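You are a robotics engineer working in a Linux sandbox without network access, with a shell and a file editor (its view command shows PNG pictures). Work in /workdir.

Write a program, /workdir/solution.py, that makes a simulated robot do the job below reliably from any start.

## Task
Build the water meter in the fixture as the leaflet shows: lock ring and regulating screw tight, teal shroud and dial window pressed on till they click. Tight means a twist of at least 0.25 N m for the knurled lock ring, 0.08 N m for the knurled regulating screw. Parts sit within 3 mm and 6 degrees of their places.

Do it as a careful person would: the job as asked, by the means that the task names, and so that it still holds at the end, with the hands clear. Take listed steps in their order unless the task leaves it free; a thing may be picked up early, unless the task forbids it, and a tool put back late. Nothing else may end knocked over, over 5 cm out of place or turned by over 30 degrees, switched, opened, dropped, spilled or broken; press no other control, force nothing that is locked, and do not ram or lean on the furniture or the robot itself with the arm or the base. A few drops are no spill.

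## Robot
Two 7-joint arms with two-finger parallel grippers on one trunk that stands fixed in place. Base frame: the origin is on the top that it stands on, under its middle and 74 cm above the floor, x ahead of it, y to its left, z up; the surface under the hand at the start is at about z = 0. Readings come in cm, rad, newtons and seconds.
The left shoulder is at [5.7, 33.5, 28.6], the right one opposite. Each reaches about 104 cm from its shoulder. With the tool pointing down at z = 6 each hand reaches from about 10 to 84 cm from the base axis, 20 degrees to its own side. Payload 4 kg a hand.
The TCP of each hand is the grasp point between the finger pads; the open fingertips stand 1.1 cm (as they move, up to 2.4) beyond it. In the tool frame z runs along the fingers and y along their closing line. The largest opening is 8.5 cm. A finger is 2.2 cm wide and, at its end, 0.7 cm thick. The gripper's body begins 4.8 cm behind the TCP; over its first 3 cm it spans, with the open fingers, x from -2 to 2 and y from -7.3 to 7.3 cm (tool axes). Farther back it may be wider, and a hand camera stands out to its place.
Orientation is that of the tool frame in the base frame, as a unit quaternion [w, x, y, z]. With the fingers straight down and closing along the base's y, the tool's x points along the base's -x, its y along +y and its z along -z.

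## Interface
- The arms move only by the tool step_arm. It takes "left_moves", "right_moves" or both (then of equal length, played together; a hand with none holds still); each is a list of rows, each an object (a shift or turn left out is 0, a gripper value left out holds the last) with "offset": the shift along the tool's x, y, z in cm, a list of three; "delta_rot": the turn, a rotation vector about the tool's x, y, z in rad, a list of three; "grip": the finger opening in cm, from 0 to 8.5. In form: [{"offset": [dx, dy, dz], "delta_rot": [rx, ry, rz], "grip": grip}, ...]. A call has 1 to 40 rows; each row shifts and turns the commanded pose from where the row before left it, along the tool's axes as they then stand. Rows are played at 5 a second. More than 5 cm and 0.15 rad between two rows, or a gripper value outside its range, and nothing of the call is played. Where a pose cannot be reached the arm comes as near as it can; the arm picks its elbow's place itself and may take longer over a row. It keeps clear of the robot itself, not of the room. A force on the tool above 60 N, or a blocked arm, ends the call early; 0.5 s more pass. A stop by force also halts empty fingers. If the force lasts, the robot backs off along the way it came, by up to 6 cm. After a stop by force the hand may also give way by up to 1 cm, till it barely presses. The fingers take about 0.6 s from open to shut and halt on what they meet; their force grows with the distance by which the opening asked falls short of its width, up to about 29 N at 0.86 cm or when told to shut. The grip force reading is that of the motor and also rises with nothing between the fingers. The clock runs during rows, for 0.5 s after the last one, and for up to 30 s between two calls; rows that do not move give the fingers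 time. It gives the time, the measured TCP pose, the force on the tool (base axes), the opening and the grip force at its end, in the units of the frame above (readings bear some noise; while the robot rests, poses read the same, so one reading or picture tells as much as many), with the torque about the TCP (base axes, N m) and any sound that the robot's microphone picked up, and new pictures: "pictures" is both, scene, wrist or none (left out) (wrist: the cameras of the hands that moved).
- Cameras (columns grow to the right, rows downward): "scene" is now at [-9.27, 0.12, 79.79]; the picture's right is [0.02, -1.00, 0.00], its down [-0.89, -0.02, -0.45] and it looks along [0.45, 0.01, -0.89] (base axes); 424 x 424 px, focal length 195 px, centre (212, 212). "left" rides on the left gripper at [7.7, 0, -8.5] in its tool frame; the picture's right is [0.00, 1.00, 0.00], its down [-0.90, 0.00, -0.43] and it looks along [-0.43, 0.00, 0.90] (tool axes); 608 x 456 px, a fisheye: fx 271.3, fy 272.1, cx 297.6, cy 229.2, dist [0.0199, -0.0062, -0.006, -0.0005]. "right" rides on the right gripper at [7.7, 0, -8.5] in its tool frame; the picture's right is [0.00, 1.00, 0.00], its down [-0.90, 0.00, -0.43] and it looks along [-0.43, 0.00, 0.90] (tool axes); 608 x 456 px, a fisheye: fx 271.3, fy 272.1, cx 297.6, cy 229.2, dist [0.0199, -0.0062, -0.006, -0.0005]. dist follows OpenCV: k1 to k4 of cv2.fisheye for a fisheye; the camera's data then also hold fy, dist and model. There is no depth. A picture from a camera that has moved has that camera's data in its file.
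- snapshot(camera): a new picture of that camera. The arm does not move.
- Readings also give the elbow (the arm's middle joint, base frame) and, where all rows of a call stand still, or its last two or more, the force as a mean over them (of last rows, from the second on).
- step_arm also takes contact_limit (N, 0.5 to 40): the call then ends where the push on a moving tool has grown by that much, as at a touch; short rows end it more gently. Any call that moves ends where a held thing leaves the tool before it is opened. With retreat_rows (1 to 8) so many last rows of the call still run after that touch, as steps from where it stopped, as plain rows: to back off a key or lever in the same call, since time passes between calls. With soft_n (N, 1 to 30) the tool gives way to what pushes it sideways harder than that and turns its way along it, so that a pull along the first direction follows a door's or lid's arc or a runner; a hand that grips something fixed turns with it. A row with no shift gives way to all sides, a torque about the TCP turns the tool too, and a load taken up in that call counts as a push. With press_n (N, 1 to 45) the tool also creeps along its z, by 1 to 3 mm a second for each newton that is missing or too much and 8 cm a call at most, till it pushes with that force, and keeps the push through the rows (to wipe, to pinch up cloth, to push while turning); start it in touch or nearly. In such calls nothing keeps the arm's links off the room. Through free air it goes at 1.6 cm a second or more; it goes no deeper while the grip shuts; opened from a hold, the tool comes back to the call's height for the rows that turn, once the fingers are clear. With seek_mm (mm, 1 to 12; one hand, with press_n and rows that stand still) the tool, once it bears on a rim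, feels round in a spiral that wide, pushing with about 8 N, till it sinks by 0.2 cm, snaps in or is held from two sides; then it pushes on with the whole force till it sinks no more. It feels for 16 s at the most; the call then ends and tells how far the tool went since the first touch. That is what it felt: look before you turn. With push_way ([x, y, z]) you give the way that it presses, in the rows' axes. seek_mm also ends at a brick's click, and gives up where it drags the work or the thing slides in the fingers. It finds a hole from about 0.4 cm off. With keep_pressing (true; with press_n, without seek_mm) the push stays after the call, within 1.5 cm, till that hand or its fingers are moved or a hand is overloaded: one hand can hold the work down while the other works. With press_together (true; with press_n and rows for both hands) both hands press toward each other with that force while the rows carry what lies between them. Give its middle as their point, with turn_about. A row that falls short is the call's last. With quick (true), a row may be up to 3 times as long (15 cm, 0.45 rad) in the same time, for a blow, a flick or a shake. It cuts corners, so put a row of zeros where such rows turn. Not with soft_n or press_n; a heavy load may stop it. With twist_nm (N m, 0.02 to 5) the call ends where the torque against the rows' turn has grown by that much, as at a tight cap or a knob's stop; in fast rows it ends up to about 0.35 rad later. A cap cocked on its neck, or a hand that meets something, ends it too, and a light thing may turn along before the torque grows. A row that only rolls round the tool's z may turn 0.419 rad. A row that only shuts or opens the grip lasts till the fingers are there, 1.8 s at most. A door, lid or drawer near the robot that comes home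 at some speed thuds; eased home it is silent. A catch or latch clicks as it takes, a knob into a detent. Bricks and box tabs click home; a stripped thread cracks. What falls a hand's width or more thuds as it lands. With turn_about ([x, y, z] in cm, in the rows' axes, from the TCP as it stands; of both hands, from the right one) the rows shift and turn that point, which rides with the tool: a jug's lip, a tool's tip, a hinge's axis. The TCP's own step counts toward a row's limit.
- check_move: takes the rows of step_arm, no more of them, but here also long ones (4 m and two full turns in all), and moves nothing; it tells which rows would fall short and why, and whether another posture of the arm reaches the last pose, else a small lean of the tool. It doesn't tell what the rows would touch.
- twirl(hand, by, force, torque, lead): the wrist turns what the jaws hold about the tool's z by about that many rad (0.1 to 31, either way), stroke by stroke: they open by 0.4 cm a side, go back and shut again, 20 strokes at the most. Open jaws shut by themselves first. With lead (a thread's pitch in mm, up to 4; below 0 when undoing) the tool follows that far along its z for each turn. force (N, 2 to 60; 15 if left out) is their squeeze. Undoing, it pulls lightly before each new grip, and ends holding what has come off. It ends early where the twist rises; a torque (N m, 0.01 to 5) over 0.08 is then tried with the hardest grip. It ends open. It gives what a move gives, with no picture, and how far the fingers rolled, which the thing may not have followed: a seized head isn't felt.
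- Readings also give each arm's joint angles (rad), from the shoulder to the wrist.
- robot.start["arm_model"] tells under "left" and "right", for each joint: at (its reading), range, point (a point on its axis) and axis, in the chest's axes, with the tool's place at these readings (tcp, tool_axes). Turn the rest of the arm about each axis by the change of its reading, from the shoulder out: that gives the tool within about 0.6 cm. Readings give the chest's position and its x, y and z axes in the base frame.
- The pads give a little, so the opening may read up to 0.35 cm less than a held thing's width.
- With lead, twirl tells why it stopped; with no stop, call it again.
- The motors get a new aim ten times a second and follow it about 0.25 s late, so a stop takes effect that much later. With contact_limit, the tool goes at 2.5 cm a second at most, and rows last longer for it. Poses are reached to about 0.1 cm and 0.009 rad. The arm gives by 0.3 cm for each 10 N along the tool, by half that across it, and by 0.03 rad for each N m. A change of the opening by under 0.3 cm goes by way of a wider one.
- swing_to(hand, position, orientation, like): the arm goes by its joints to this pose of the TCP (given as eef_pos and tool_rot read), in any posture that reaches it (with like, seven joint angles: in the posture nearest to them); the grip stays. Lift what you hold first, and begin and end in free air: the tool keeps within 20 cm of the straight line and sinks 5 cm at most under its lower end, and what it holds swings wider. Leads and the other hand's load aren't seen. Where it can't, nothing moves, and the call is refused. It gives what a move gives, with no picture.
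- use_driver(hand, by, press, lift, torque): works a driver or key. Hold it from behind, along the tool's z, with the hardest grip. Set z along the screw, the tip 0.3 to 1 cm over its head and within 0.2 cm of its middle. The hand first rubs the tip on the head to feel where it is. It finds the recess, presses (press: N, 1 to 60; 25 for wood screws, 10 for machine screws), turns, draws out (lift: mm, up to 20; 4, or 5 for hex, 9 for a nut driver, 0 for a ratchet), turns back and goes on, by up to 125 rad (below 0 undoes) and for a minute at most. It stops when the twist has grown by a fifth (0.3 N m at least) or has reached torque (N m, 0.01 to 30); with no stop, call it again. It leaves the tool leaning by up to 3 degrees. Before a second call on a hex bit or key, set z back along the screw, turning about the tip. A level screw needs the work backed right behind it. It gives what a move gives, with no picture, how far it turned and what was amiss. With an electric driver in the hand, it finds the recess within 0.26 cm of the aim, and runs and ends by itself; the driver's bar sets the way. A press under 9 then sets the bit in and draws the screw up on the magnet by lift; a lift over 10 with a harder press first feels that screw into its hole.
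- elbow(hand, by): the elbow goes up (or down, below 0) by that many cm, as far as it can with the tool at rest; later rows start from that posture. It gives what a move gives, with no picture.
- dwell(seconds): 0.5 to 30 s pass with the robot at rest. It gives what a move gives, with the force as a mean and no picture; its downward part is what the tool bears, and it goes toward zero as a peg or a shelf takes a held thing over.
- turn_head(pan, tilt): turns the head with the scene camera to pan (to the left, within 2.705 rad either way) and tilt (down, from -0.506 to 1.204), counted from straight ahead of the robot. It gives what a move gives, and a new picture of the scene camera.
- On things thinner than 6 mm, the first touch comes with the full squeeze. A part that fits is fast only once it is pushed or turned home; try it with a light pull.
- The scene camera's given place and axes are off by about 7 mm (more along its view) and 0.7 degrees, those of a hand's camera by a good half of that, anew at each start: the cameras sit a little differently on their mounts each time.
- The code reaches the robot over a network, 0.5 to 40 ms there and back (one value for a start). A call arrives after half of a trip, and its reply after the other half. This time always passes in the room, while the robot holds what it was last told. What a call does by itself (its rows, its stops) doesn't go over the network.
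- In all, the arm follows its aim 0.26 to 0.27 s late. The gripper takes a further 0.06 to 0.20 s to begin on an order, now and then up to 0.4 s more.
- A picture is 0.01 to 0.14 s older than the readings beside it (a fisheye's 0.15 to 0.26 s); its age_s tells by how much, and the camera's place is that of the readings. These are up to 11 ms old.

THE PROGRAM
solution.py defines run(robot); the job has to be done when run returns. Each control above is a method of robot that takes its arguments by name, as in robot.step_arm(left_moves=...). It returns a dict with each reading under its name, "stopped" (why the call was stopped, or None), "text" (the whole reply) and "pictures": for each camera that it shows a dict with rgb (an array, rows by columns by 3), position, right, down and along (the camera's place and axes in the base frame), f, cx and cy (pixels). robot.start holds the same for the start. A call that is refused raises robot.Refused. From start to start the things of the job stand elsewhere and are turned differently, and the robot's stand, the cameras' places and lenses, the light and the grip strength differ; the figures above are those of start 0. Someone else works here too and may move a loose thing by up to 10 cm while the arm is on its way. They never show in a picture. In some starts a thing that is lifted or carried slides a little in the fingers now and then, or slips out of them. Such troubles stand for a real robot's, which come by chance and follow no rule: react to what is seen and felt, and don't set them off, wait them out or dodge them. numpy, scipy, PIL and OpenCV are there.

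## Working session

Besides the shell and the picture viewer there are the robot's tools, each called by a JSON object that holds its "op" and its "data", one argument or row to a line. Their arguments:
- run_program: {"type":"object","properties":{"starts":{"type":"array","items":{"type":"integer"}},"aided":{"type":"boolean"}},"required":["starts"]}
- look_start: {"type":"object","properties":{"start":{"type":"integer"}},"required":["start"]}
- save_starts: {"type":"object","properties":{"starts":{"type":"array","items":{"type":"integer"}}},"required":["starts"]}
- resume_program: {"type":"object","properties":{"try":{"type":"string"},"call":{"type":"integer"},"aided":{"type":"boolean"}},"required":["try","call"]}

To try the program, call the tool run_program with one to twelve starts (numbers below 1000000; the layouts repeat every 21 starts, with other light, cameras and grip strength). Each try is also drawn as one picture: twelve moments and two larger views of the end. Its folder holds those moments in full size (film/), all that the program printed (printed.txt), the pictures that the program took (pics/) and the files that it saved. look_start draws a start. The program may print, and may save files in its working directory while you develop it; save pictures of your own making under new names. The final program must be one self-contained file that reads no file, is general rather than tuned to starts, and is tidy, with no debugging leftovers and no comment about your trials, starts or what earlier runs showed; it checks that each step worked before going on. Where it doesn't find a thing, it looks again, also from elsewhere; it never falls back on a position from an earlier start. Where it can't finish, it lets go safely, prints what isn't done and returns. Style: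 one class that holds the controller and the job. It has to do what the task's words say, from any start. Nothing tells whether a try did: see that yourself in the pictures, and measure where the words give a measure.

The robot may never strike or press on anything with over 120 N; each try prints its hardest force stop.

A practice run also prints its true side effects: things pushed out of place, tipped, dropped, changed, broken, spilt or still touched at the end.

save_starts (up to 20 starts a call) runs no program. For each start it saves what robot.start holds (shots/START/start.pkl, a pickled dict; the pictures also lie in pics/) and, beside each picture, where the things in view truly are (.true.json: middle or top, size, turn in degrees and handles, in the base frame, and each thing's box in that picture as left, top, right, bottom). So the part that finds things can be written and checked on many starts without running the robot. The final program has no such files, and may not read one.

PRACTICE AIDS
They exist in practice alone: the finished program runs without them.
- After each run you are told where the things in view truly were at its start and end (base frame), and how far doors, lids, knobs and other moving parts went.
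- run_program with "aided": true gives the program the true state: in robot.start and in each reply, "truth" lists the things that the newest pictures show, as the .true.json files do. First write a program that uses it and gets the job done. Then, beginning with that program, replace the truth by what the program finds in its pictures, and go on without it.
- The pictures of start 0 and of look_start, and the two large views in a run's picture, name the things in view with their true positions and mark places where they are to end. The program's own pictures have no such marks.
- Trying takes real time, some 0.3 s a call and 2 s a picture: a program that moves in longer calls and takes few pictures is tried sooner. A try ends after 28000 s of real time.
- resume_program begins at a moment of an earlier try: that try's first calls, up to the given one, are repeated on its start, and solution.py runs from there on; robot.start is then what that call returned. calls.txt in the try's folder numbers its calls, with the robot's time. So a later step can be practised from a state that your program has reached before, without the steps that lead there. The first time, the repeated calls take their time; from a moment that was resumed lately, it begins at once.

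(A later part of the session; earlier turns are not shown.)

```bash
cd /workdir; sed -n 1,420p dev/core.py
```

```text
"""Builds the dial water meter in its fixture, step by step as the leaflet shows.

Lengths are in cm, angles in rad, forces in N. A pose is (position, rotation matrix) in the
base frame. A part's own frame has its origin at the middle of its underside and z along its axis.
"""
import re
from types import SimpleNamespace as Record

import cv2
import numpy as np
from scipy.ndimage import gaussian_filter1d
from scipy.optimize import least_squares
from scipy.spatial import ConvexHull
from scipy.spatial.transform import Rotation

UP = np.array([0.0, 0.0, 1.0])
HANDS = ("left", "right")
INWARD = {"left": -1, "right": 1}  # which way round each arm swings toward the other

UPPER_ARM, FOREARM, HAND_LENGTH = 42.1, 31.4, 31.0
HOVER = 5.0
WORK_AREA = (51, 31)  # how far from the fixture parts are looked for, along and across it
ELBOW_ROOM = 38.5  # how far behind the fixture an elbow may go
CAMERA_IN_TOOL = (7.7, 0.0, -8.5)
CAMERA_PLACE = (0.0, -3.3, -11.0)  # the same place, from the TCP, in the camera's own axes
LEAFLET, LEAFLET_LEAN = (42.0, 29.7), np.radians(26)
MAT = np.array([110, 132, 114], np.float32)  # pictures are scaled so that the mat has this colour

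# How far the fingertips stand beyond the TCP, by opening.
TIP_REACH = ((0, 1, 2, 3, 4, 5, 6, 7, 8.5), (2.41, 2.43, 2.41, 2.35, 2.26, 2.1, 1.9, 1.62, 1.1))

# The fixture: half sizes and height of its plate, and the corners of one of its four posts.
PLATE = (9.46, 4.46, 1.0)
POST = [(u, v, z) for u in (2.81, 4.61)
        for v, z in ((1.26, 1.0), (2.39, 1.0), (2.39, 3.25), (1.6, 3.25), (1.26, 2.75))]

# Red and blue against green, on a log scale.
TINTS = {"mat": (-0.17, -0.14), "plain": (0, -0.02), "brass": (0.13, -0.45), "orange": (0.48, -0.52),
         "red": (0.36, -0.08), "blue": (-0.19, 0.14), "teal": (-0.45, 0.0)}


def part(colour, rings, height, width, tip, entry, stop, seat, radius=None, face=None):
    """rings: the shape as the cameras see it, each (inner radius, outer radius, bottom, top), the highest last;
    width, tip: where the fingers hold it, and how high their tips then stand over its underside;
    entry, stop, seat: the heights of its underside where it first may meet the meter, where the
    hand can take it no lower, and when it is built in; radius, face: its widest face and that one's height."""
    widest = max(rings, key=lambda ring: ring[1])
    return Record(colour=colour, rings=rings, height=height, width=width, tip=tip, entry=entry, stop=stop, seat=seat,
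                  bore=widest[0], radius=radius or widest[1], face=face or widest[3])


PARTS = {
    "body": part("brass", [(2.76, 2.99, 0.1, 3.55)], 3.6, 6.05, 1.9, 3.25, 1.0, 1.0),
    "strainer": part("blue", [(1.95, 2.18, 0.05, 1.74)], 1.8, 4.4, 1.47, 3.4, 3.1, 1.5),
    "chamber": part("black", [(0, 0.32, 0.34, 0.34), (1.63, 1.88, 0.1, 1.72)], 1.8, 3.8, 1.45, 3.3, 3.0, 1.5),
    "impeller": part("plain", [(0, 0.47, 1.75, 2.7)], 2.8, 1.0, 1.8, 3.3, 1.8, 1.8, radius=1.5, face=0.9),
    "cover": part("orange", [(0, 1.92, 0.35, 0.5), (0.62, 0.98, 0.5, 1.44)], 1.5, 2.0, 0.7, 4.6, 3.0, 3.0),
    "seal": part("red", [(2.3, 2.6, 0, 0.3)], 0.3, 5.2, -0.15, 4.6, 4.6, 3.4, face=0.15),
    "plate": part("brass", [(0, 2.57, 0.1, 0.28), (0, 1.36, 0.3, 1.2)], 1.3, 2.75, 0.55, 4.6, 3.7, 3.7),
    "shield": part("white", [(1.47, 2.04, 0.05, 0.9)], 1.0, 4.1, 0.55, 5.0, 4.05, 4.0),
    "lock": part("brass", [(2.17, 3.0, 0.75, 2.0)], 2.1, 6.0, 1.0, 5.0, 4.45, 4.0),
    "register": part("white", [(0, 2.53, 0.92, 3.06)], 3.2, 5.1, 1.8, 6.1, 5.2, 5.2),
    "shroud": part("teal", [(2.32, 2.97, 0.05, 2.7)], 2.8, 6.0, 1.2, 8.4, 6.3, 6.1),
    "window": part("white", [(2.38, 2.93, 0.48, 1.29)], 1.3, 5.8, 0.55, 8.9, 8.65, 8.53),
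    "screw": part("brass", [(0, 0.85, 0.54, 1.63)], 1.7, 1.7, 0.8, 4.3, 4.1, 3.7),
}
RESTS = {"seal": 0.6, "screw": 0.9}  # these two are laid out on stands
RAIL, HOLDER = (4.3, 1.4, 0.8), (2.7, 1.4, 0.9)  # the stands' half sizes and heights
BOSS, BOSS_PLACE = [(0.48, 0.85, 2.8, 3.3)], (-6.1, 0, 0)  # the screw's boss on the body
SEAL_RADIUS = 2.45
VANE = (1.45, 0.09, 0.15, 1.1)  # each of the impeller's six: its reach, half thickness, bottom and top
THREADED, SNAPPED = ("lock", "screw"), ("shroud", "window")
SCREW_STROKE = 1.2  # a wider turn would swing the fingers against the meter
NUDGES = [(0, 0), (0, 0), (0.08, 0), (-0.08, 0), (0, 0.08), (0, -0.08)]
SLIDING = (0.5, 0.5, 0, 0, 0, 0)  # the freedom of a thing that stands on the bench


def spin(rotvec):
    return Rotation.from_rotvec(rotvec).as_matrix()


def rotvec(matrix):
    return Rotation.from_matrix(matrix).as_rotvec()


def pointing_down(yaw, lean=0.0):
    """The tool's axes, its camera looking toward yaw; lean > 0 swings the fingers that way."""
    return spin(yaw * UP) @ spin([0, -lean, 0]) @ np.diag([-1.0, 1.0, -1.0])


def tip_reach(width):
    return float(np.interp(width, *TIP_REACH))


def wrap(angle):
    return (angle + np.pi) % (2 * np.pi) - np.pi


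def tilt_of(axes):
    return float(np.arccos(np.clip(axes[2, 2], -1, 1)))


def yaw_of(axes):
    return float(np.arctan2(-axes[0, 1], axes[1, 1]))


def scattered(place, axes, step):
    """A pose and six more on a level circle around it."""
    return [(place, axes)] + [(place + step * spin(turn * np.pi / 3 * UP)[:, 0], axes) for turn in range(6)]


def tint(rgb):
    """Red and blue against green, whatever the brightness."""
    light = np.log(rgb + 8)
    return light[..., ::2] - light[..., 1:2]


def likeness(rgb, colour, spread):
    return np.exp(-((tint(rgb) - tint(np.array(colour, np.float32))) ** 2).sum(-1) / spread ** 2)


class Trouble(Exception):
    """A step did not work out."""


class MeterBuilder:
    def __init__(self, robot):
        self.robot = robot
        self.now = robot.start
        self.aim = {hand: self.pose(hand) for hand in HANDS}
        self.mount = {camera: np.zeros(6) for camera in HANDS + ("scene",)}
        self.fixture = self.leaflet = self.bench = self.meter = self.boss = self.active = self.hold = None
        self.loose, self.stands, self.built, self.heard, self.tower = {}, {}, [], [], 0.0

    def log(self, *words):
        pass

    # ------------------------------------------------------------------ moving

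    def call(self, control, **arguments):
        """Gives the robot an order, keeps its readings and what it heard, and returns why it stopped."""
        try:
            self.now = getattr(self.robot, control)(**arguments)
        except self.robot.Refused as refusal:
            raise Trouble(f"the robot refused an order ({refusal})") from refusal
        self.heard += re.findall(r"snap|click|pop", " ".join(re.findall(r"heard:.*", self.now["text"])))
        return self.now["stopped"]

    def pose(self, hand):
        w, x, y, z = self.now[hand + "_tool_rot"]
        return np.array(self.now[hand + "_eef_pos"], float), Rotation.from_quat([x, y, z, w]).as_matrix()

    def width(self, hand):
        return self.now[hand + "_width"]

    def rows(self, start, goals, stride):
        """The rows that lead from a pose along straight lines through the goal poses."""
        rows, (place, axes) = [], start
        for goal_place, goal_axes in goals:
            shift, turn = goal_place - place, rotvec(axes.T @ goal_axes)
            count = int(np.ceil(max(np.linalg.norm(shift) / stride, np.linalg.norm(turn) / 0.14, 0.1)))
            for i in range(count):
                offset = (axes @ spin(turn * i / count)).T @ shift / count
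                rows.append({"offset": offset.tolist(), "delta_rot": (turn / count).tolist()})
            place, axes = goal_place, goal_axes
        return rows

    def play(self, hand, rows, **options):
        return self.call("step_arm", **{hand + "_moves": rows}, **options)

    def move(self, hand, *goals, stride=4.0, **options):
        """Goes through the goal poses; returns why the move was stopped, or None."""
        rows, stopped = self.rows(self.aim[hand], goals, stride), None
        while rows and not stopped:
            stopped, rows = self.play(hand, rows[:40], **options), rows[40:]
        place, axes = self.pose(hand)
        miss, twist = place - goals[-1][0], rotvec(axes @ goals[-1][1].T)
        if stopped or np.linalg.norm(miss) > 0.5 or np.linalg.norm(twist) > 0.04:
            self.aim[hand] = place, axes
        else:
            self.aim[hand] = goals[-1][0] + 0.4 * miss, spin(0.3 * twist) @ goals[-1][1]
        self.log("move", hand, goals[-1][0], "miss", miss, twist * 100, "F", self.now[hand + "_force"], stopped)
        return stopped

    def grip(self, hand, width):
        self.play(hand, [{"grip": float(np.clip(width, 0, 8.5))}])

    # ------------------------------------------------------------------ pictures

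    def view(self, camera, picture):
        """A picture with its camera's model and, for a hand's camera, the state of that hand."""
        view = Record(camera=camera, rgb=picture["rgb"].astype(np.float32), f=picture["f"],
                      fy=picture.get("fy", picture["f"]), centre=np.array([picture["cx"], picture["cy"]]),
                      dist=picture.get("dist"), given_place=np.array(picture["position"], float),
                      given_axes=np.array([picture[k] for k in ("right", "down", "along")], float).T)
        view.mat, pixels = MAT, view.rgb[::4, ::4].reshape(-1, 3)
        for spread in (0.17, 0.1):
            view.mat = np.median(np.vstack([pixels[likeness(pixels, view.mat, spread) > 0.5], view.mat]), axis=0)
        if camera in HANDS:
            view.tool, view.opening = self.pose(camera), self.width(camera)
            view.given_place = view.tool[0] + view.given_axes @ CAMERA_PLACE
        return view

    def look(self, camera):
        """A new picture, taken once the arm has come to rest."""
        self.call("dwell", seconds=0.5)
        return self.view(camera, self.robot.snapshot(camera=camera)["pictures"][camera])

    def eye(self, view, mount=None):
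        mount = self.mount[view.camera] if mount is None else mount
        return view.given_place + view.given_axes @ mount[:3], view.given_axes @ spin(mount[3:])

    def project(self, view, points, mount=None):
        place, axes = self.eye(view, mount)
        local = (points - place) @ axes
        radius = np.maximum(np.hypot(local[..., 0], local[..., 1]), 1e-9)
        angle = np.arctan2(radius, local[..., 2])
        if view.dist is None:
            spread = np.tan(np.minimum(angle, 1.4))
        else:
            spread = angle * (1 + angle ** 2 * np.polyval(view.dist[::-1], np.minimum(angle, 1.3) ** 2))
        return view.centre + local[..., :2] * (spread / radius)[..., None] * (view.f, view.fy)

    @staticmethod
    def sample(image, pixels):
        pixels = pixels.astype(np.float32)
        return cv2.remap(image, pixels[..., 0], pixels[..., 1], cv2.INTER_LINEAR)

    def in_sight(self, view, points):
        """Which points lie inside the picture and aren't hidden by the camera's own fingers."""
        pixels = self.project(view, points)
        height, width = view.rgb.shape[:2]
        seen = ((pixels > 5) & (pixels < (width - 6, height - 6))).all(-1)
        if view.camera in HANDS:
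            seen &= np.linalg.norm(pixels - view.centre, axis=-1) < 285
            place, axes = view.tool
            eye, local = (self.eye(view)[0] - place) @ axes, (points - place) @ axes
            tip, gap = tip_reach(view.opening), view.opening / 2
            for side in (-1, 1):
                for near, far, front, half in ((gap - 0.04, gap + 0.8, tip + 0.08, 1.2),
                                               (gap + 0.3, gap + 1.6, tip - 0.55, 1.2),
                                               (0.0, 7.3, -4.6, 2.2),
                                               (gap - 0.6, gap + 3.0, tip - 3.6, 1.9)):
                    low, high = (-half, min(side * near, side * far), -9), (half, max(side * near, side * far), front)
                    ends = (np.array([low, high]) - eye) / (local - eye + 1e-9)[..., None, :]
                    seen &= ends.min(-2).max(-1) > np.minimum(ends.max(-2).min(-1), 1)
        return seen

    # ------------------------------------------------------------------ finding things

    def ground(self, views, centre, half, pitch, height):
        """A map of a level square, each place taken from the views that look down on it most steeply."""
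        def grid(count, step):
            steps = (np.arange(count) - (count - 1) / 2) * step
            return np.stack(np.broadcast_arrays(centre[0] + steps[:, None], centre[1] + steps, height), -1)

        count = int(half / pitch / 2)
        coarse, image, total = grid(count, 4 * pitch), 1e-9 * MAT, 1e-9
        for view in views:
            way = self.eye(view)[0] - coarse
            seen = cv2.erode(self.in_sight(view, coarse).astype(np.float32), np.ones((2, 2)))
            weight = seen * np.maximum(way[..., 2] / np.linalg.norm(way, axis=2), 0.45) ** 12
            pixels, weight = (cv2.resize(a.astype(np.float32), None, fx=4, fy=4)
                              for a in (self.project(view, coarse), weight))
            image, total = image + weight[..., None] * self.sample(view.rgb, pixels) * MAT / view.mat, total + weight
        image, seen = (image / total[..., None]).astype(np.float32), (total > 2e-5).astype(np.float32)
        sparse = image[::4, ::4]
        bare = (likeness(sparse, MAT, 0.1) * seen[::4, ::4])[..., None]
        shade = cv2.GaussianBlur(np.dstack([sparse / MAT * bare, bare]), (0, 0), 1.2 / pitch) + 0.02
        image /= cv2.resize(shade[..., :3] / shade[..., 3:], None, fx=4, fy=4)
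        return Record(points=grid(4 * count, pitch), rgb=image, seen=seen, pitch=pitch, mat=likeness(image, MAT, 0.14))

    @staticmethod
    def average(ground, layer, mask):
        """The mean of a map's layer under a mask, for every place of the mask."""
        mask = mask.astype(np.float32)
        total = cv2.filter2D(layer.astype(np.float32) * ground.seen, -1, mask, borderType=cv2.BORDER_CONSTANT)
        seen = cv2.filter2D(ground.seen, -1, np.abs(mask), borderType=cv2.BORDER_CONSTANT)
        return total / np.maximum(seen, 0.7 * np.abs(mask).sum())

    def search(self, ground, pattern, size, yaws):
        """Slides and turns a pattern of (layer, mask) pairs over a map; gives the best score and its pose."""
        steps = np.arange(-int(size / ground.pitch), int(size / ground.pitch) + 1) * ground.pitch
        x, y = np.meshgrid(steps, steps, indexing="ij")
        found = []
        for yaw in yaws:
            pairs = pattern(x * np.cos(yaw) + y * np.sin(yaw), y * np.cos(yaw) - x * np.sin(yaw))
            score = np.prod([np.maximum(self.average(ground, *pair), 0) for pair in pairs], axis=0)
            best = np.unravel_index(score.argmax(), score.shape)
            found.append((float(score[best]), (ground.points[best] * (1, 1, 0), spin(yaw * UP))))
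        return max(found, key=lambda each: each[0])

    @staticmethod
    def coloured(ground, colour):
        """How surely each place of a map has a colour."""
        shade, light = tint(ground.rgb), ground.rgb.max(2) / MAT[1]
        odds = {name: np.exp(-50 * ((shade - np.float32(each)) ** 2).sum(2).clip(0, 1.2)) for name, each in TINTS.items()}
        share = odds.get(colour, odds["plain"]) / sum(odds.values())
        if colour == "black":
            return share * np.clip(2.5 - 3 * light, 0, 1)
        return share * np.clip(3 * light - 2.4, 0, 1) if colour == "white" else share

    def round_score(self, ground, name):
        """How well each place of a map suits the middle of a part's widest face."""
        part = PARTS[name]
        inner, outer = part.bore, part.radius
        steps = np.arange(-int((outer + 2) / ground.pitch), int((outer + 2) / ground.pitch) + 1) * ground.pitch
        radius, angle = np.hypot(steps[:, None], steps), np.arctan2(steps, steps[:, None])
        light = cv2.GaussianBlur(np.log(ground.rgb + 8), (0, 0), 0.8)
        dx, dy = (np.gradient(light, ground.pitch, axis=axis) for axis in (0, 1))
        strength = (dx ** 2 + dy ** 2).sum(2) + 0.15
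        ways = (dx ** 2 - dy ** 2).sum(2) / strength, 2 * (dx * dy).sum(2) / strength
        colour = self.coloured(ground, part.colour)

        def within(layer, low, high):
            return self.average(ground, layer, (radius >= low) & (radius < high))

        def circling(low, high):
            """1 where the edges in this band run round the middle, -1 where they are spokes."""
            band = (radius >= low) & (radius < high)
            return sum(self.average(ground, way, band * turn(2 * angle)) for way, turn in zip(ways, (np.cos, np.sin))) * 2 / np.pi

        if name == "impeller":
            terms = [-1.5 * circling(0.7, 1.4), 1.5 * within(colour, 0, 1.2), 3 * within(ground.mat, 1.8, 2.3) - 1.4]
        elif name == "seal":
            terms = [2 * within(colour, 2.2, 2.7), within(1 - colour, 0, 1.8), within(1 - colour, 3.0, 3.5)]
        else:
            hollow = inner > 1.4 and name not in ("body", "chamber")
            terms = [circling(outer - 0.12, outer + 0.12), within(colour, inner * hollow, outer - 0.05),
                     1.6 * within(1 - colour, outer + 0.3, outer + 0.9)]
            terms += [1.5 * within(1 - colour, 0, inner - 0.3), 1.3 * circling(inner - 0.12, inner + 0.12)] if hollow else []
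        return np.prod(np.clip(terms + [2.5 * within(ground.mat, outer + 0.6, outer + 2)], 0, 1), axis=0)

    def find_fixture(self, ground, yaws):
        """A white plate with four dark posts and the mat all round."""
        white = (1 - ground.mat) * np.clip(3 * ground.rgb.min(2) / MAT[1] - 2.5, 0, 1)

        def pattern(u, v):
            outside = np.maximum(abs(u) - PLATE[0], abs(v) - PLATE[1])
            post = (abs(abs(u) - 3.7) < 0.9) & (abs(abs(v) - 1.8) < 0.6)
            border = np.clip(outside - 0.2, 0, 0.5) * (outside < 1.8)
            return [(white, np.clip(-outside, 0, 0.5) * (outside > -1.5)), (1 - white * (ground.rgb.min(2) > 150), post)] + [
                (ground.mat, border * (side * v > PLATE[1])) for side in (-1, 1)] + [(ground.mat, border * (abs(v) < PLATE[1]))]
        return self.search(ground, pattern, 13, yaws)

    def find_leaflet(self, ground, yaws):
        """Its lower edge: paper behind it, the mat before it and beyond both of its ends."""
        mat, half = ground.mat, LEAFLET[0] / 2
        paper = (1 - mat) * np.clip(4 * ground.rgb[..., 0] / MAT[0] - 3, 0, 1)

        def pattern(u, v):
            return [(mat, np.clip(-v, 0, 0.5) * (v > -2) * (abs(u) < half)),
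                    (paper, np.clip(v, 0, 0.5) * (v < 1.5) * (abs(u) < half)),
                    (1 - mat, (abs(v - 4) < 2) & (abs(u) < half - 3))] + [
                    (mat, (abs(u - side * (half + 2)) < 1.5) & (abs(v - 0.7) < 0.7)) for side in (-1, 1)]
        return self.search(ground, pattern, half + 4, yaws)

    def part_map(self, views, name, centre, half, pitch):
        """Places on the bench, and how well each suits a part."""
        ground = self.ground(views, centre, half, pitch, PARTS[name].face + RESTS.get(name, 0))
        places, score = ground.points * (1, 1, 0), self.round_score(ground, name)
        u, v, _ = np.moveaxis((places - self.leaflet[0]) @ self.leaflet[1], -1, 0)
        score[(abs(u) < LEAFLET[0] / 2 + 2) & (v > 0)] = 0
        u, v, _ = np.moveaxis((places - self.fixture[0]) @ self.fixture[1], -1, 0)
        score[(abs(u) < PLATE[0]) & (abs(v) < PLATE[1]) | (abs(v) > WORK_AREA[1])] = 0
        return places[score > 0.1], score[score > 0.1]

    def best_place(self, name, places, score):
        """The best score and place that no other part claims, and the best score elsewhere."""
        for other, (place, _) in self.loose.items():
            score = score * (other == name or np.hypot(*(places - place)[:, :2].T) > PARTS[other].radius + 0.5)
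        if not score.any():
            return 0, None, 0
        place = places[score.argmax()]
        return score.max(), place, (score * (np.linalg.norm(places - place, axis=1) > 2.5)).max()

    def take_stock(self, views):
        """Finds the parts that aren't built in yet, the surest first, and the two stands."""
        maps = {name: self.part_map(views, name, self.fixture[0], WORK_AREA[0], 0.15) for name in PARTS if name not in self.built}
        self.loose = {}
        while maps:
            found = {name: self.best_place(name, *each) for name, each in maps.items()}
            name = max(found, key=lambda each: found[each][0] / (found[each][2] + 0.1))
            self.log("stock", name, *found[name])
            if found[name][0] > 0.2:
                self.loose[name] = self.locate(views, name, found[name][1])[0]
            del maps[name]
        if "screw" in self.loose and "screw" not in self.stands:
            self.stands["screw"] = (self.loose["screw"][0] * (1, 1, 0), self.fixture[1]), HOLDER
        if "seal" in self.loose:
            self.find_rail(views, self.loose["seal"][0])

    def find_rail(self, views, near):
        """A grey bar with the mat on both sides and at both ends."""
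        ground = self.ground(views, near, 14, 0.1, RAIL[2])

        def pattern(u, v):
            outside = np.maximum(abs(u) - RAIL[0], abs(v) - RAIL[1])
            border = (outside > 0) * np.clip(0.8 - outside, 0, 1)
            return [(1 - ground.mat, outside < 0), (1 - ground.mat, (outside < 0) * np.clip(0.5 + outside, 0, 1)),
                    (ground.mat, border * (abs(v) < RAIL[1])), (ground.mat, border * (abs(u) < RAIL[0]))]
        score, pose = self.search(ground, pattern, 5.5, [yaw_of(self.fixture[1])])
        self.log("rail", score, pose[0])
        if score > 0.22:
            self.stands["seal"] = pose, RAIL

    @staticmethod
    def best_turn(ground, place, layer, mask):
        """The axes about a place that bring the most of a map's layer under a mask."""
        x, y, _ = np.moveaxis(ground.points - place, -1, 0)
        yaws = np.radians(np.arange(0, 360, 2))
        sums = [(layer * ground.seen * mask(x * np.cos(yaw) + y * np.sin(yaw), y * np.cos(yaw) - x * np.sin(yaw))).sum()
                for yaw in yaws]
        return spin(yaws[np.argmax(sums)] * UP)

    def body_axes(self, views, place):
        """The pipe gives the body's direction but for half a turn; the boss on one end settles it."""
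        ground = self.ground(views, place, 9, 0.125, place[2] + 2.0)
        axes = self.best_turn(ground, place, self.coloured(ground, "brass"),
                              lambda u, v: (abs(abs(u) - 6) < 2.3) * np.clip(1.8 - abs(v), 0, 1))
```

```bash
cd /workdir; sed -n 420,900p dev/core.py
```

```text
                              lambda u, v: (abs(abs(u) - 6) < 2.3) * np.clip(1.8 - abs(v), 0, 1))
        ends = [self.fit_boss(views, place + side * axes @ BOSS_PLACE) for side in (1, -1)]
        self.log("boss ends", [round(end[1], 2) for end in ends])
        way = place - max(ends, key=lambda end: end[1])[0]
        return spin(np.arctan2(way[1], way[0]) * UP)

    def dial_axes(self, views, place):
        """The counter's window lies across the upper half of the dial."""
        ground = self.ground(views, place, 2.2, 0.04, place[2] + PARTS["register"].height)
        light = ground.rgb[..., 1]
        marks = cv2.morphologyEx(light, cv2.MORPH_BLACKHAT, np.ones((19, 19)))
        return self.best_turn(ground, place, marks, lambda u, v: (abs(u) < 1.7) * (abs(v - 0.75) < 0.35))

    def locate(self, views, name, place):
        """The exact pose of a part that lies about here on the bench, and how well the pictures bear it out."""
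        if name == "seal":
            return self.fit_seal(views, (place * (1, 1, 0) + RESTS[name] * UP, np.eye(3)), (1, 1, 0.5, 0.3, 0.3))
        stands = [self.stands["screw"][0][0] if "screw" in self.stands else place] if name == "screw" else []
        height = RESTS[name] if any(np.linalg.norm(stand[:2] - place[:2]) < 1.5 for stand in stands) else 0
        guesses = [guess for step in (0.3, 0.6) for guess in scattered(np.r_[place[:2], height], np.eye(3), step)]
        (place, axes), share = self.fit_round(views, name, guesses, SLIDING)
        return (place, self.body_axes(views, place) if name == "body" else axes), share

    # ------------------------------------------------------------------ fitting shapes to pictures

    @staticmethod
    def hidden(rings, points, eye):
        """Which points of a round thing's own frame its rings hide from the eye."""
        way = eye - points
        way /= np.linalg.norm(way, axis=1, keepdims=True)
        path = points[:, None] + np.arange(0.12, 7, 0.1)[:, None] * way[:, None]
        radius, height = np.hypot(path[..., 0], path[..., 1]), path[..., 2]
        blocked = np.zeros(len(points), bool)
        for inner, outer, bottom, top in rings:
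            blocked |= ((radius > inner) & (radius < outer) & (height > bottom) & (height < top)).any(1)
        return blocked

    def round_edges(self, rings, eye, around=(), vanes=False):
        """Points and tangents on the rims of a round thing, but for those that it or rings around it hide."""
        circles = {circle for inner, outer, bottom, top in rings
                   for circle in ((inner, top), (outer, top), (outer, bottom)) if circle[0]}
        points, tangents = [], []
        for radius, height in sorted(circles):
            angle = np.linspace(0, 2 * np.pi, int(20 + 20 * radius), endpoint=False)
            points.append(np.c_[radius * np.cos(angle), radius * np.sin(angle), np.full(len(angle), height)])
            tangents.append(np.c_[-np.sin(angle), np.cos(angle), 0 * angle])
        for way, _ in scattered(np.zeros(3), None, 1)[1:] if vanes else ():
            reach, half, bottom, top = VANE
            facing = half * np.cross(UP, way) * np.sign(np.cross(UP, way) @ eye)
            for side, height in ((1, top), (-1, top), (1, bottom)):
                points.append(np.linspace(0.75 * way, (reach - 0.1) * way, 5) + side * facing + height * UP)
                tangents.append(np.tile(way, (5, 1)))
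        points, tangents = np.vstack(points), np.vstack(tangents)
        free = ~self.hidden([*rings, *around], points, eye)
        return points[free], tangents[free]

    @staticmethod
    def fixture_edges(eye):
        """Points and tangents on the outlines of the fixture's plate and posts."""
        outlines = [(np.array(PLATE) * [(1, 1, 1), (-1, 1, 1), (-1, -1, 1), (1, -1, 1)], 0.5)]
        for signs in ((1, 1, 1), (-1, 1, 1), (-1, -1, 1), (1, -1, 1)):
            corners = np.array(POST) * signs
            hull = ConvexHull((corners[:, :2] - eye[:2]) / (eye[2] - corners[:, 2:]))
            outlines.append((corners[hull.vertices], 0.22))
        points, tangents = [], []
        for corners, pitch in outlines:
            for start, end in zip(corners, np.roll(corners, -1, 0)):
                length = np.linalg.norm(end - start)
                for along in np.arange(0.3, length - 0.25, pitch):
                    points.append(start + (end - start) * along / length)
                    tangents.append((end - start) / length)
        return np.array(points), np.array(tangents)

    def match_edges(self, view, edges, pose, reach):
        """For the model's edge points in sight, finds the picture's edge within reach pixels.

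        Returns the points (in the model's frame), the pixels found and the edges' normals."""
        place, axes = pose
        points, tangents = edges((self.eye(view)[0] - place) @ axes)
        seen = self.in_sight(view, points @ axes.T + place)
        points, tangents = points[seen], tangents[seen]
        if len(points) == 0:
            return Record(points=points, pixels=np.zeros((0, 2)), normals=np.zeros((0, 2)), contrast=0, tried=0)
        pixels = self.project(view, points @ axes.T + place)
        along = self.project(view, (points + 0.01 * tangents) @ axes.T + place) - pixels
        along /= np.linalg.norm(along, axis=1, keepdims=True)
        normals = along[:, ::-1] * (-1, 1)
        steps = np.arange(-reach - 2, reach + 2.01, 0.25)
        lines = pixels[:, None] + steps[:, None] * normals[:, None]
        profile = sum(self.sample(view.rgb, lines + k * along[:, None]) for k in (-1, 0, 1)) / 3
        slope = 4 * np.linalg.norm(gaussian_filter1d(profile, 2.2, axis=1, order=1), axis=2)
        peak = (slope >= np.roll(slope, 1, 1)) & (slope > np.roll(slope, -1, 1)) & (np.abs(steps) <= reach)
        peak &= slope > 2.5 + 0.03 * profile.mean(2)
        best = (peak * slope * np.exp(-0.5 * (steps / (0.6 * reach)) ** 2)).argmax(1)
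        index = np.flatnonzero(peak.any(1))
        best = best[index]
        # Blur mixes light linearly, so that is the scale on which an edge's middle is true.
        light = (profile[index] / 255) ** 2.2
        slope = np.linalg.norm(gaussian_filter1d(light, 2.2, axis=1, order=1), axis=2)
        best = (slope * (np.abs(steps - steps[best, None]) < 0.8)).argmax(1)
        each = np.arange(len(index))
        before, top, after = (slope[each, best + k] for k in (-1, 0, 1))
        offset = steps[best] + 0.125 * np.clip((before - after) / np.minimum(before - 2 * top + after, -1e-9), -1, 1)
        contrast = (light[each, best + 5] - light[each, best - 5]).mean(1)
        return Record(points=points[index], pixels=pixels[index] + offset[:, None] * normals[index],
                      normals=normals[index], contrast=contrast, tried=len(points))

    def misfit(self, view, match, pose, mount=None):
        pixels = self.project(view, match.points @ pose[1].T + pose[0], mount)
        return ((pixels - match.pixels) * match.normals).sum(1)

    def fit(self, views, edges, pose, freedom, reaches=(4, 2.5, 1.5)):
        """Shifts and turns a model till its edges lie on those of the pictures.

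        freedom is how far each of the three shifts and turns is expected to be off (0: fixed).
        Returns the pose and the share of the model's edge points that the pictures bear out."""
        freedom = np.array(freedom, float)
        free = np.flatnonzero(freedom)

        def moved(change):
            full = np.zeros(6)
            full[free] = change
            return pose[0] + full[:3], spin(full[3:]) @ pose[1]

        def misfits(change):
            return np.concatenate([self.misfit(v, m, moved(change)) for v, m in zip(views, matches)])

        change = np.zeros(len(free))
        for reach in reaches:
            matches = [self.match_edges(view, edges, moved(change), reach) for view in views]
            for _ in range(4):
                errors = misfits(change)
                slopes = np.array([misfits(change + 1e-4 * unit) - errors for unit in np.eye(len(free))]) / 1e-4
                weighted = slopes / (1 + (errors / (0.3 * reach)) ** 2)
                change = change - np.linalg.solve(weighted @ slopes.T + np.diag(freedom[free] ** -2.0),
                                                  weighted @ errors + change * freedom[free] ** -2.0)
        tried = max(sum(match.tried for match in matches), 20)
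        return moved(change), float((np.abs(misfits(change)) < 0.8).sum() / tried)

    def fit_round(self, views, name, poses, freedom, around=()):
        """The best fit of a part from several first guesses, since one rim is easily taken for the next."""
        if name == "seal":
            return self.fit_seal(views, poses[0], freedom[:5])
        vanes = name == "impeller"
        if vanes:
            poses = [(place, axes @ spin(turn * np.pi / 12 * UP)) for place, axes in poses for turn in range(4)]
            freedom = (*freedom[:5], 0.2)
        fits = [self.fit(views, lambda eye: self.round_edges(PARTS[name].rings, eye, around, vanes), pose, freedom)
                for pose in poses]
        return max(fits, key=lambda each: each[1])

    def fit_boss(self, views, place):
        pose, share = self.fit(views, lambda eye: self.round_edges(BOSS, eye), (place, np.eye(3)), SLIDING, (5, 3, 2, 1.5))
        return pose[0], share

    def fit_seal(self, views, pose, freedom):
        """The seal is too thin for edges: this lays a circle through the lines of sight to its red."""
        middle, eyes, ways = pose[0] + PARTS["seal"].face * pose[1][:, 2], [], []
        for view in views:
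            ground, eye = self.ground([view], middle, 3.6, 0.06, middle[2]), self.eye(view)[0]
            red = ground.points[cv2.erode(self.coloured(ground, "red") * ground.seen, np.eye(3, dtype=np.uint8)) > 0.4]
            eyes, ways = eyes + [np.tile(eye, (len(red), 1))], ways + [red - eye]
        eyes, ways, freedom = np.vstack(eyes), np.vstack(ways), np.array(freedom, float)

        def hits(change):
            """Where the lines of sight meet the seal's plane, in its own frame."""
            place, axes = middle + change[:3], spin([*change[3:], 0]) @ pose[1]
            lengths = ((place - eyes) @ axes[:, 2]) / (ways @ axes[:, 2])
            return (eyes + ways * lengths[:, None] - place) @ axes

        def misfits(x):
            return np.r_[np.linalg.norm(hits(x * freedom), axis=1) - SEAL_RADIUS, 0.3 * x]

        x = np.zeros(5)
        for spread in (0.4, 0.15, 0.08):
            x = least_squares(misfits, x, loss="cauchy", f_scale=spread, max_nfev=25).x
        near = hits(x * freedom)[np.abs(misfits(x)[:-5]) < 0.15]
        counts = np.histogram(np.arctan2(near[:, 1], near[:, 0]), 36, (-np.pi, np.pi))[0]
        axes = spin([*(x * freedom)[3:], 0]) @ pose[1]
        return (middle + (x * freedom)[:3] - PARTS["seal"].face * axes[:, 2], axes), float(np.mean(counts > 2))

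    def calibrate(self, hand, views, fixture):
        """Finds how the hand's camera sits on its mount, and where this arm has the fixture."""
        def misfits(x):
            pose, glare = (x[6:9], spin(x[9] * UP)), x[10]
            edges = [self.misfit(view, match, pose, x[:6]) - glare * match.contrast
                     for view, match in zip(views, matches)]
            return np.concatenate(edges + [x[:6] * (1, 1, 1, 50, 50, 50), [5 * x[8], 0.2 * glare]])

        x = np.r_[self.mount[hand], fixture[0], rotvec(fixture[1])[2], 0]
        for reach in (15, 10, 6, 4, 2.5, 2):
            matches = [self.match_edges(view, self.fixture_edges, fixture, reach) for view in views]
            x = least_squares(misfits, x, loss="cauchy", f_scale=0.25 * reach, x_scale="jac", max_nfev=15).x
            self.mount[hand], fixture = x[:6], (x[6:9], spin(x[9] * UP))
        self.log("calibrated", hand, x[:3], np.degrees(x[3:6]), x[6:], np.median(np.abs(misfits(x))))
        return fixture, (np.abs(misfits(x)) < 0.8).sum() / sum(match.tried for match in matches)

    # ------------------------------------------------------------------ planning

    def shoulder(self, hand):
        return np.array(self.robot.start["chest position"]) + self.robot.start["arm_model"][hand]["point"][1]

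    def bearing(self, hand, pose):
        """The direction from the shoulder to the wrist."""
        wrist = pose[0] - HAND_LENGTH * pose[1][:, 2] - self.shoulder(hand)
        return np.arctan2(wrist[1], wrist[0])

    def posture(self, hand, pose):
        """Rough joint angles for a pose, with the elbow straight up; None where it is out of reach."""
        place, axes = pose
        wrist = place - HAND_LENGTH * axes[:, 2] - self.shoulder(hand)
        span, bearing = np.linalg.norm(wrist), np.arctan2(wrist[1], wrist[0])
        if not 25.5 < span < UPPER_ARM + FOREARM - 1.2:
            return None
        lift = np.arcsin(wrist[2] / span) + np.arccos((UPPER_ARM ** 2 + span ** 2 - FOREARM ** 2) / (2 * UPPER_ARM * span))
        bend = np.arccos((span ** 2 - UPPER_ARM ** 2 - FOREARM ** 2) / (2 * UPPER_ARM * FOREARM))
        outward = axes[:2, 2] @ wrist[:2] / np.linalg.norm(wrist[:2])
        return np.array([INWARD[hand] * bearing, np.pi / 2 - lift, 0, bend, 0,
                         np.pi / 2 + lift - bend - np.arcsin(outward),
                         wrap(np.pi + INWARD[hand] * (yaw_of(axes) - bearing))])

    def strain(self, hand, pose):
        """How awkward a pose is for the arm: 0 for easy ones, infinite for those to keep out of.

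        With the upper arm upright the arm flips over into a posture that soon ends at a joint's limit.
        Rolling the wrist swings the elbow out, and it has to stay off the wall behind the bench."""
        joints = self.posture(hand, pose)
        if joints is None or joints[1] < 0.1 or abs(joints[5]) > 1.9 or abs(joints[6]) > 2.9:
            return np.inf
        swung = INWARD[hand] * (joints[0] - 0.1 - 0.2 * joints[6])
        elbow = self.shoulder(hand) + spin(swung * UP)[:, 0] * UPPER_ARM * np.sin(joints[1])
        if self.fixture is not None and (elbow - self.fixture[0]) @ self.fixture[1][:, 1] > ELBOW_ROOM:
            return np.inf
        return 8 * max(0.3 - joints[1], 0) + 2 * max(abs(joints[6]) - 2.0, 0) + 2 * max(0.6 - joints[3], 0)

    def clearance(self, pose, opening, ignore=None):
        """The least gap between the hand at a pose and the things around it."""
        gap, tip = opening / 2, tip_reach(opening)
        balls = [(x, side * y, z, radius) for side in (-1, 1) for x, y, z, radius in (
            (-0.75, gap + 0.35, tip - 0.35, 0.4), (0.75, gap + 0.35, tip - 0.35, 0.4),
            (-0.45, gap + 0.75, tip - 1.3, 0.7), (0.45, gap + 0.75, tip - 1.3, 0.7),
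            (0, gap + 1.0, tip - 3.0, 1.2), (0, gap + 1.3, tip - 5.0, 1.8), (0, 5.2, -6.5, 2.2))]
        balls += [(0, 0, -z, 4.8) for z in range(10, 34, 4)] + [(*CAMERA_IN_TOOL, 3.2)]
        balls = np.array(balls)
        points = balls[:, :3] @ pose[1].T + pose[0]

        def to_box(frame, middle, half):
            return np.linalg.norm(np.maximum(np.abs((points - frame[0]) @ frame[1] - middle) - half, 0), axis=1)

        def to_post(place, radius, height):
            beside = np.linalg.norm(points[:, :2] - place[:2], axis=1) - radius
            return np.hypot(np.maximum(beside, 0), np.maximum(points[:, 2] - height, 0))

        gaps = [to_post(self.shoulder(hand), 6.5, 33) for hand in HANDS] + [to_post(np.array([-2, 0]), 6.5, 80)]
        if self.fixture is not None and ignore != "meter":
            gaps += [to_box(self.fixture, 0, PLATE), to_box(self.fixture, 0, (8.5, 2.4, 4.4)),
                     to_post(self.fixture[0], 3.05, self.tower)]
        for name, (place, axes) in self.loose.items():
            if name != ignore:
                gaps.append(to_post(place, PARTS[name].radius, place[2] + PARTS[name].height))
            if name == "body":
                gaps.append(to_box((place, axes), 0, (8.5, 1.25, 3.0)))
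        gaps += [to_box(frame, 0, half) for name, (frame, half) in self.stands.items() if name != ignore]
        if self.leaflet is not None:
            u, v, z = ((points - self.leaflet[0]) @ self.leaflet[1]).T
            front = z * np.sin(LEAFLET_LEAN) - v * np.cos(LEAFLET_LEAN)
            gaps.append(np.max([front, np.abs(u) - LEAFLET[0] / 2, z - 27, v - 20], axis=0) - 1.0)
        return float((np.min(gaps, axis=0) - balls[:, 3]).min())

    def in_reach(self, hand, goals):
        rows, (place, axes) = [], self.aim[hand]
        for goal_place, goal_axes in goals:
            rows.append({"offset": (axes.T @ (goal_place - place)).tolist(),
                         "delta_rot": rotvec(axes.T @ goal_axes).tolist()})
            place, axes = goal_place, goal_axes
        text = self.robot.check_move(**{hand + "_moves": rows})["text"]
        if "short" in text:
            self.log("check", text)
        return "short" not in text

    def route(self, hand, goal, below=2.5):
        """Waypoints to a pose that keep what hangs below the TCP over all things.

        The hand turns the way that its last joint allows, and rounds its shoulder and the leaflet."""
        start, joints = self.aim[hand], self.now[hand + "_joint angles"]
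        yaw, bearings = wrap(yaw_of(goal[1]) - yaw_of(start[1])), [self.bearing(hand, pose) for pose in (start, goal)]
        roll = wrap(np.pi + INWARD[hand] * (yaw_of(goal[1]) - bearings[1]))
        needed = INWARD[hand] * (roll - joints[6]) + bearings[1] - bearings[0]
        yaw += 2 * np.pi * np.round((needed - yaw) / (2 * np.pi))
        rest = rotvec(spin(-yaw * UP) @ goal[1] @ start[1].T)
        count = int(max(np.linalg.norm(goal[0] - start[0]) / 6, abs(yaw) / 0.5, 1)) + 1
        places, points = np.linspace(start[0], goal[0], count + 1), []
        room = np.min([np.hypot(*(places - self.shoulder(each))[:, :2].T) for each in HANDS], axis=0)
        turned = np.r_[0, np.cumsum(np.clip(np.minimum(room[1:], room[:-1]) - 18, 0.5, 8))]
        for place, share in zip(places, turned / turned[-1]):
            axes = spin(share * yaw * UP) @ spin(share * rest) @ start[1]
            near = self.fixture is not None and np.linalg.norm((place - self.fixture[0])[:2]) < 14
            place[2] = max(place[2], below + 1.5 + (max(self.tower, 4.6) if near else 3.6))
            if 0 < share < 1:
                away = (place - HAND_LENGTH * axes[:, 2] - self.shoulder(hand)) * (1, 1, 0)
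                for _ in range(12):
                    joints = self.posture(hand, (place, axes))
                    if np.linalg.norm(away) > 45 or joints is not None and joints[1] > 0.22:
                        break
                    place = place + away / np.linalg.norm(away)
                while self.clearance((place, axes), 8.5) < 0.7 and place[2] < 36:
                    place = place + UP
            points.append((place, axes))
        return points + [goal]

    def go(self, hand, *goals, stride=4.0):
        """A move through free air; it has to arrive."""
        for way in (goals, goals[-1:]):
            stopped = self.move(hand, *way, stride=stride)
            miss = np.linalg.norm(self.pose(hand)[0] - goals[-1][0])
            if not stopped and miss < 0.6:
                return
            if stopped or miss > 2:
                break
        raise Trouble(f"the {hand} hand did not get where it should ({stopped or 'out of reach'})")

    def travel(self, hand, goal, below=2.5, stride=4.0):
        self.go(hand, *self.route(hand, goal, below), stride=stride)

    def trim(self, hand, goal, within=0.05, tries=3):
        """Corrects the last fraction of a millimetre."""
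        for _ in range(tries):
            miss = goal[0] - self.pose(hand)[0]
            if np.hypot(miss[0], miss[1]) < within and abs(miss[2]) < 2 * within:
                break
            place, axes = self.aim[hand]
            self.play(hand, [{"offset": (axes.T @ miss * 0.8).tolist()}])
            self.aim[hand] = place + 0.8 * miss, axes
        self.log("trim", _, self.pose(hand)[0] - goal[0])

    def park_pose(self, hand):
        """High up; out to its own side where there is known to be room for that."""
        inboard, outboard = [(self.shoulder(hand) * (1, 1, 0) + spin(INWARD[hand] * bearing * UP) @ (49, 0, 36),
                              pointing_down(INWARD[hand] * (bearing + 0.2 - np.pi))) for bearing in (0.27, -0.5)]
        return outboard if self.fixture is not None and self.strain(hand, outboard) < np.inf else inboard

    def swing(self, hand, pose):
        """Takes the arm to a high pose by its joints, which also mends an awkward posture."""
        x, y, z, w = Rotation.from_matrix(pose[1]).as_quat()
        self.call("swing_to", hand=hand, position=pose[0].tolist(), orientation=[w, x, y, z],
                  like=self.posture(hand, pose).tolist())
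        self.aim[hand] = self.pose(hand)
        self.log("swing", hand, self.aim[hand][0] - pose[0], self.now[hand + "_joint angles"], self.now[hand + "_elbow"])

    def park(self, hand):
        goal = self.park_pose(hand)
        if self.now[hand + "_joint angles"][1] > 0.05 and np.linalg.norm(self.pose(hand)[0] - goal[0]) > 2:
            self.move(hand, *self.route(hand, goal))
        if self.now[hand + "_joint angles"][1] < 0.15:
            self.swing(hand, goal)
        self.raise_elbow(hand)

    def raise_elbow(self, hand):
        """Over many moves the elbow drifts to one side; this brings it back on top."""
        joints = self.now[hand + "_joint angles"]
        if abs(joints[2] + 0.2 * joints[6]) > 0.65:
            self.call("elbow", hand=hand, by=10)
            self.aim[hand] = self.pose(hand)
            self.log("elbow", hand, joints, self.now[hand + "_joint angles"])

    def take_over(self, hand):
        self.park(HANDS[1 - HANDS.index(hand)])
        self.active = hand

    def effort(self, hand, pose):
        """The strain of a pose, with something added for leaning, reaching across and changing hands."""
        strain = self.strain(hand, pose)
        if strain == np.inf:
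            return strain
        outward = (pose[0] - self.shoulder(hand)) * (1, 1, 0)
        sideways = np.cross(outward / np.linalg.norm(outward), pose[1][:, 2])[2]
        crossing = max(pose[0][1] * INWARD[hand], 0)
        return (strain + 5 * np.arccos(min(-pose[1][2, 2], 1)) + 3 * abs(sideways) + crossing / 25
                + 0.3 * (hand != self.active) + 0.2 * abs(self.posture(hand, pose)[6] - 0.5))

    def viewpoints(self, target, distance, slant=0.12, hands=HANDS):
        """Poses from which a camera looks down on a place past its fingers, as (cost, hand, pose), the best first."""
        found = []
        for hand in hands:
            for yaw in np.radians(np.arange(0, 360, 20)):
                for lean in np.radians((0, -12, 12, -24, 24, 36)):
                    axes = pointing_down(yaw, lean)
                    pose = target - distance * pointing_down(yaw, lean + slant)[:, 2] - axes @ CAMERA_IN_TOOL, axes
                    cost = self.effort(hand, pose)
                    if cost < np.inf and self.clearance(pose, 8.5) > 1.5:
                        found.append((cost, hand, pose))
        return sorted(found, key=lambda each: each[0])

    def upright_grasps(self, name):
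        """The tool's poses for taking a part that stands upright, each with what it costs."""
        part, (place, axes) = PARTS[name], self.loose[name]
        for turn in np.radians(np.arange(0, 360, 15)):
            for lean in np.radians((0, -8, 8, -15, 15, -21, 21, -26, 26, 30)):
                tool = pointing_down(yaw_of(axes) + turn, lean)
                tips = place + (part.tip + 0.6 * abs(np.sin(lean))) * UP
                yield 2 * (lean != 0) + 6 * abs(np.sin(turn)) * (name == "body"), (tips - tip_reach(part.width) * tool[:, 2], tool)

    def seal_grasps(self):
        """The tool leans as the seal does, and its fingertips go as far past it as the mat and the rail allow."""
        seal, (place, axes) = PARTS["seal"], self.loose["seal"]
        soles = np.array([(x, side * (seal.radius + y), 0) for x in np.linspace(-1.2, 1.2, 7)
                          for y in (-0.1, 0.5, 1.2) for side in (-1, 1)])
        for yaw in np.radians(np.arange(0, 360, 10)):
            for shift in (0, -0.4, 0.4, -0.7, 0.7):
                tool = axes @ pointing_down(yaw)
                points = place + (soles + (shift, 0, 0)) @ tool.T
                floor = np.zeros(len(points))
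                for (middle, stand), half in self.stands.values():
                    floor[(abs((points - middle) @ stand)[:, :2] < np.add(half[:2], 0.1)).all(1)] = half[2]
                depth = min((points[:, 2] - floor).min() - 0.03, -seal.tip)
                yield abs(shift) - 12 * depth, (place + tool @ (shift, 0, depth - tip_reach(seal.width)), tool)

    def grasps(self, name):
        """The ways to take a part, as (cost, hand, pose), the best first."""
        found = []
        for extra, (place, axes) in self.seal_grasps() if name == "seal" else self.upright_grasps(name):
            poses = [(place, axes), (place + HOVER * UP, axes)]
            if name == "body" and axes[2, 2] < -0.999:
                poses.append((self.fixture[0] + 6 * UP, self.fixture[1] @ self.loose[name][1].T @ axes))
            costs = {hand: max(self.effort(hand, pose) for pose in poses) for hand in HANDS}
            gap = self.clearance((place, axes), PARTS[name].width + 1.2, name) if min(costs.values()) < np.inf else 0
            found += [(cost + extra + 10 * max(0.6 - gap, 0), hand, (place, axes))
                      for hand, cost in costs.items() if gap > 0.05 and cost < np.inf]
        return sorted(found, key=lambda each: each[0])

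    def reach(self, choices, rise=0.0):
        """Goes to the best of (cost, hand, pose) that an arm can get to, or stops short above it."""
        for _ in range(8):
            if not choices:
                break
            _, hand, pose = choices[0]
            self.take_over(hand)
            way = self.route(hand, (pose[0] + rise * UP, pose[1]))
            if self.in_reach(hand, way + [pose]):
                self.go(hand, *way)
                return pose
            choices = [each for each in choices if each[1] != hand or np.linalg.norm(rotvec(each[2][1] @ pose[1].T)) > 0.7]
        raise Trouble("no arm gets there")

    def carried(self, place, yaw):
        """The tool's pose that has the held part upright at a place."""
        axes = spin(yaw * UP) @ self.hold.axes.T
        return place - axes @ self.hold.place, axes

    def held(self):
        """The pose of the part in the hand."""
        place, axes = self.pose(self.active)
        return place + axes @ self.hold.place, axes @ self.hold.axes

    # ------------------------------------------------------------------ getting to know the bench

    def find_bench(self):
        """Takes the hands out of the head camera's way and finds the fixture and the leaflet with it."""
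        for hand in HANDS:
            place, axes = self.aim[hand]
            self.move(hand, (np.r_[place[:2], max(place[2], 36)], axes))
        for hand in HANDS:
            self.park(hand)
        for pan, tilt in ((0, 1.1), (0.5, 1.0), (-0.5, 1.0)):
            self.call("turn_head", pan=pan, tilt=tilt)
            scene = self.look("scene")
            score, fixture = self.find_fixture(self.ground([scene], (45, 0), 60, 0.5, PLATE[2]), np.radians(np.arange(0, 180, 4)))
            sides = []
            for axes in (fixture[1], fixture[1] @ spin(np.pi * UP)):
                behind = self.ground([scene], fixture[0] + 35 * axes[:, 1], 45, 0.5, 0.2)
                sides.append((*self.find_leaflet(behind, yaw_of(axes) + np.radians(np.arange(-24, 25, 2))), axes))
            leaflet_score, leaflet, axes = max(sides, key=lambda side: side[0])
            self.log("bench", score, fixture[0], yaw_of(axes), [side[0] for side in sides], leaflet[0], yaw_of(leaflet[1]))
            if score > 0.27 and leaflet_score > 0.27:
                self.fixture, self.leaflet = (fixture[0], axes), leaflet
                return
        raise Trouble("the fixture or the leaflet was not found")

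    def measure_fixture(self, hand):
        """Looks at the fixture from five sides, which tells its place and how the hand's camera sits."""
        self.take_over(hand)
```

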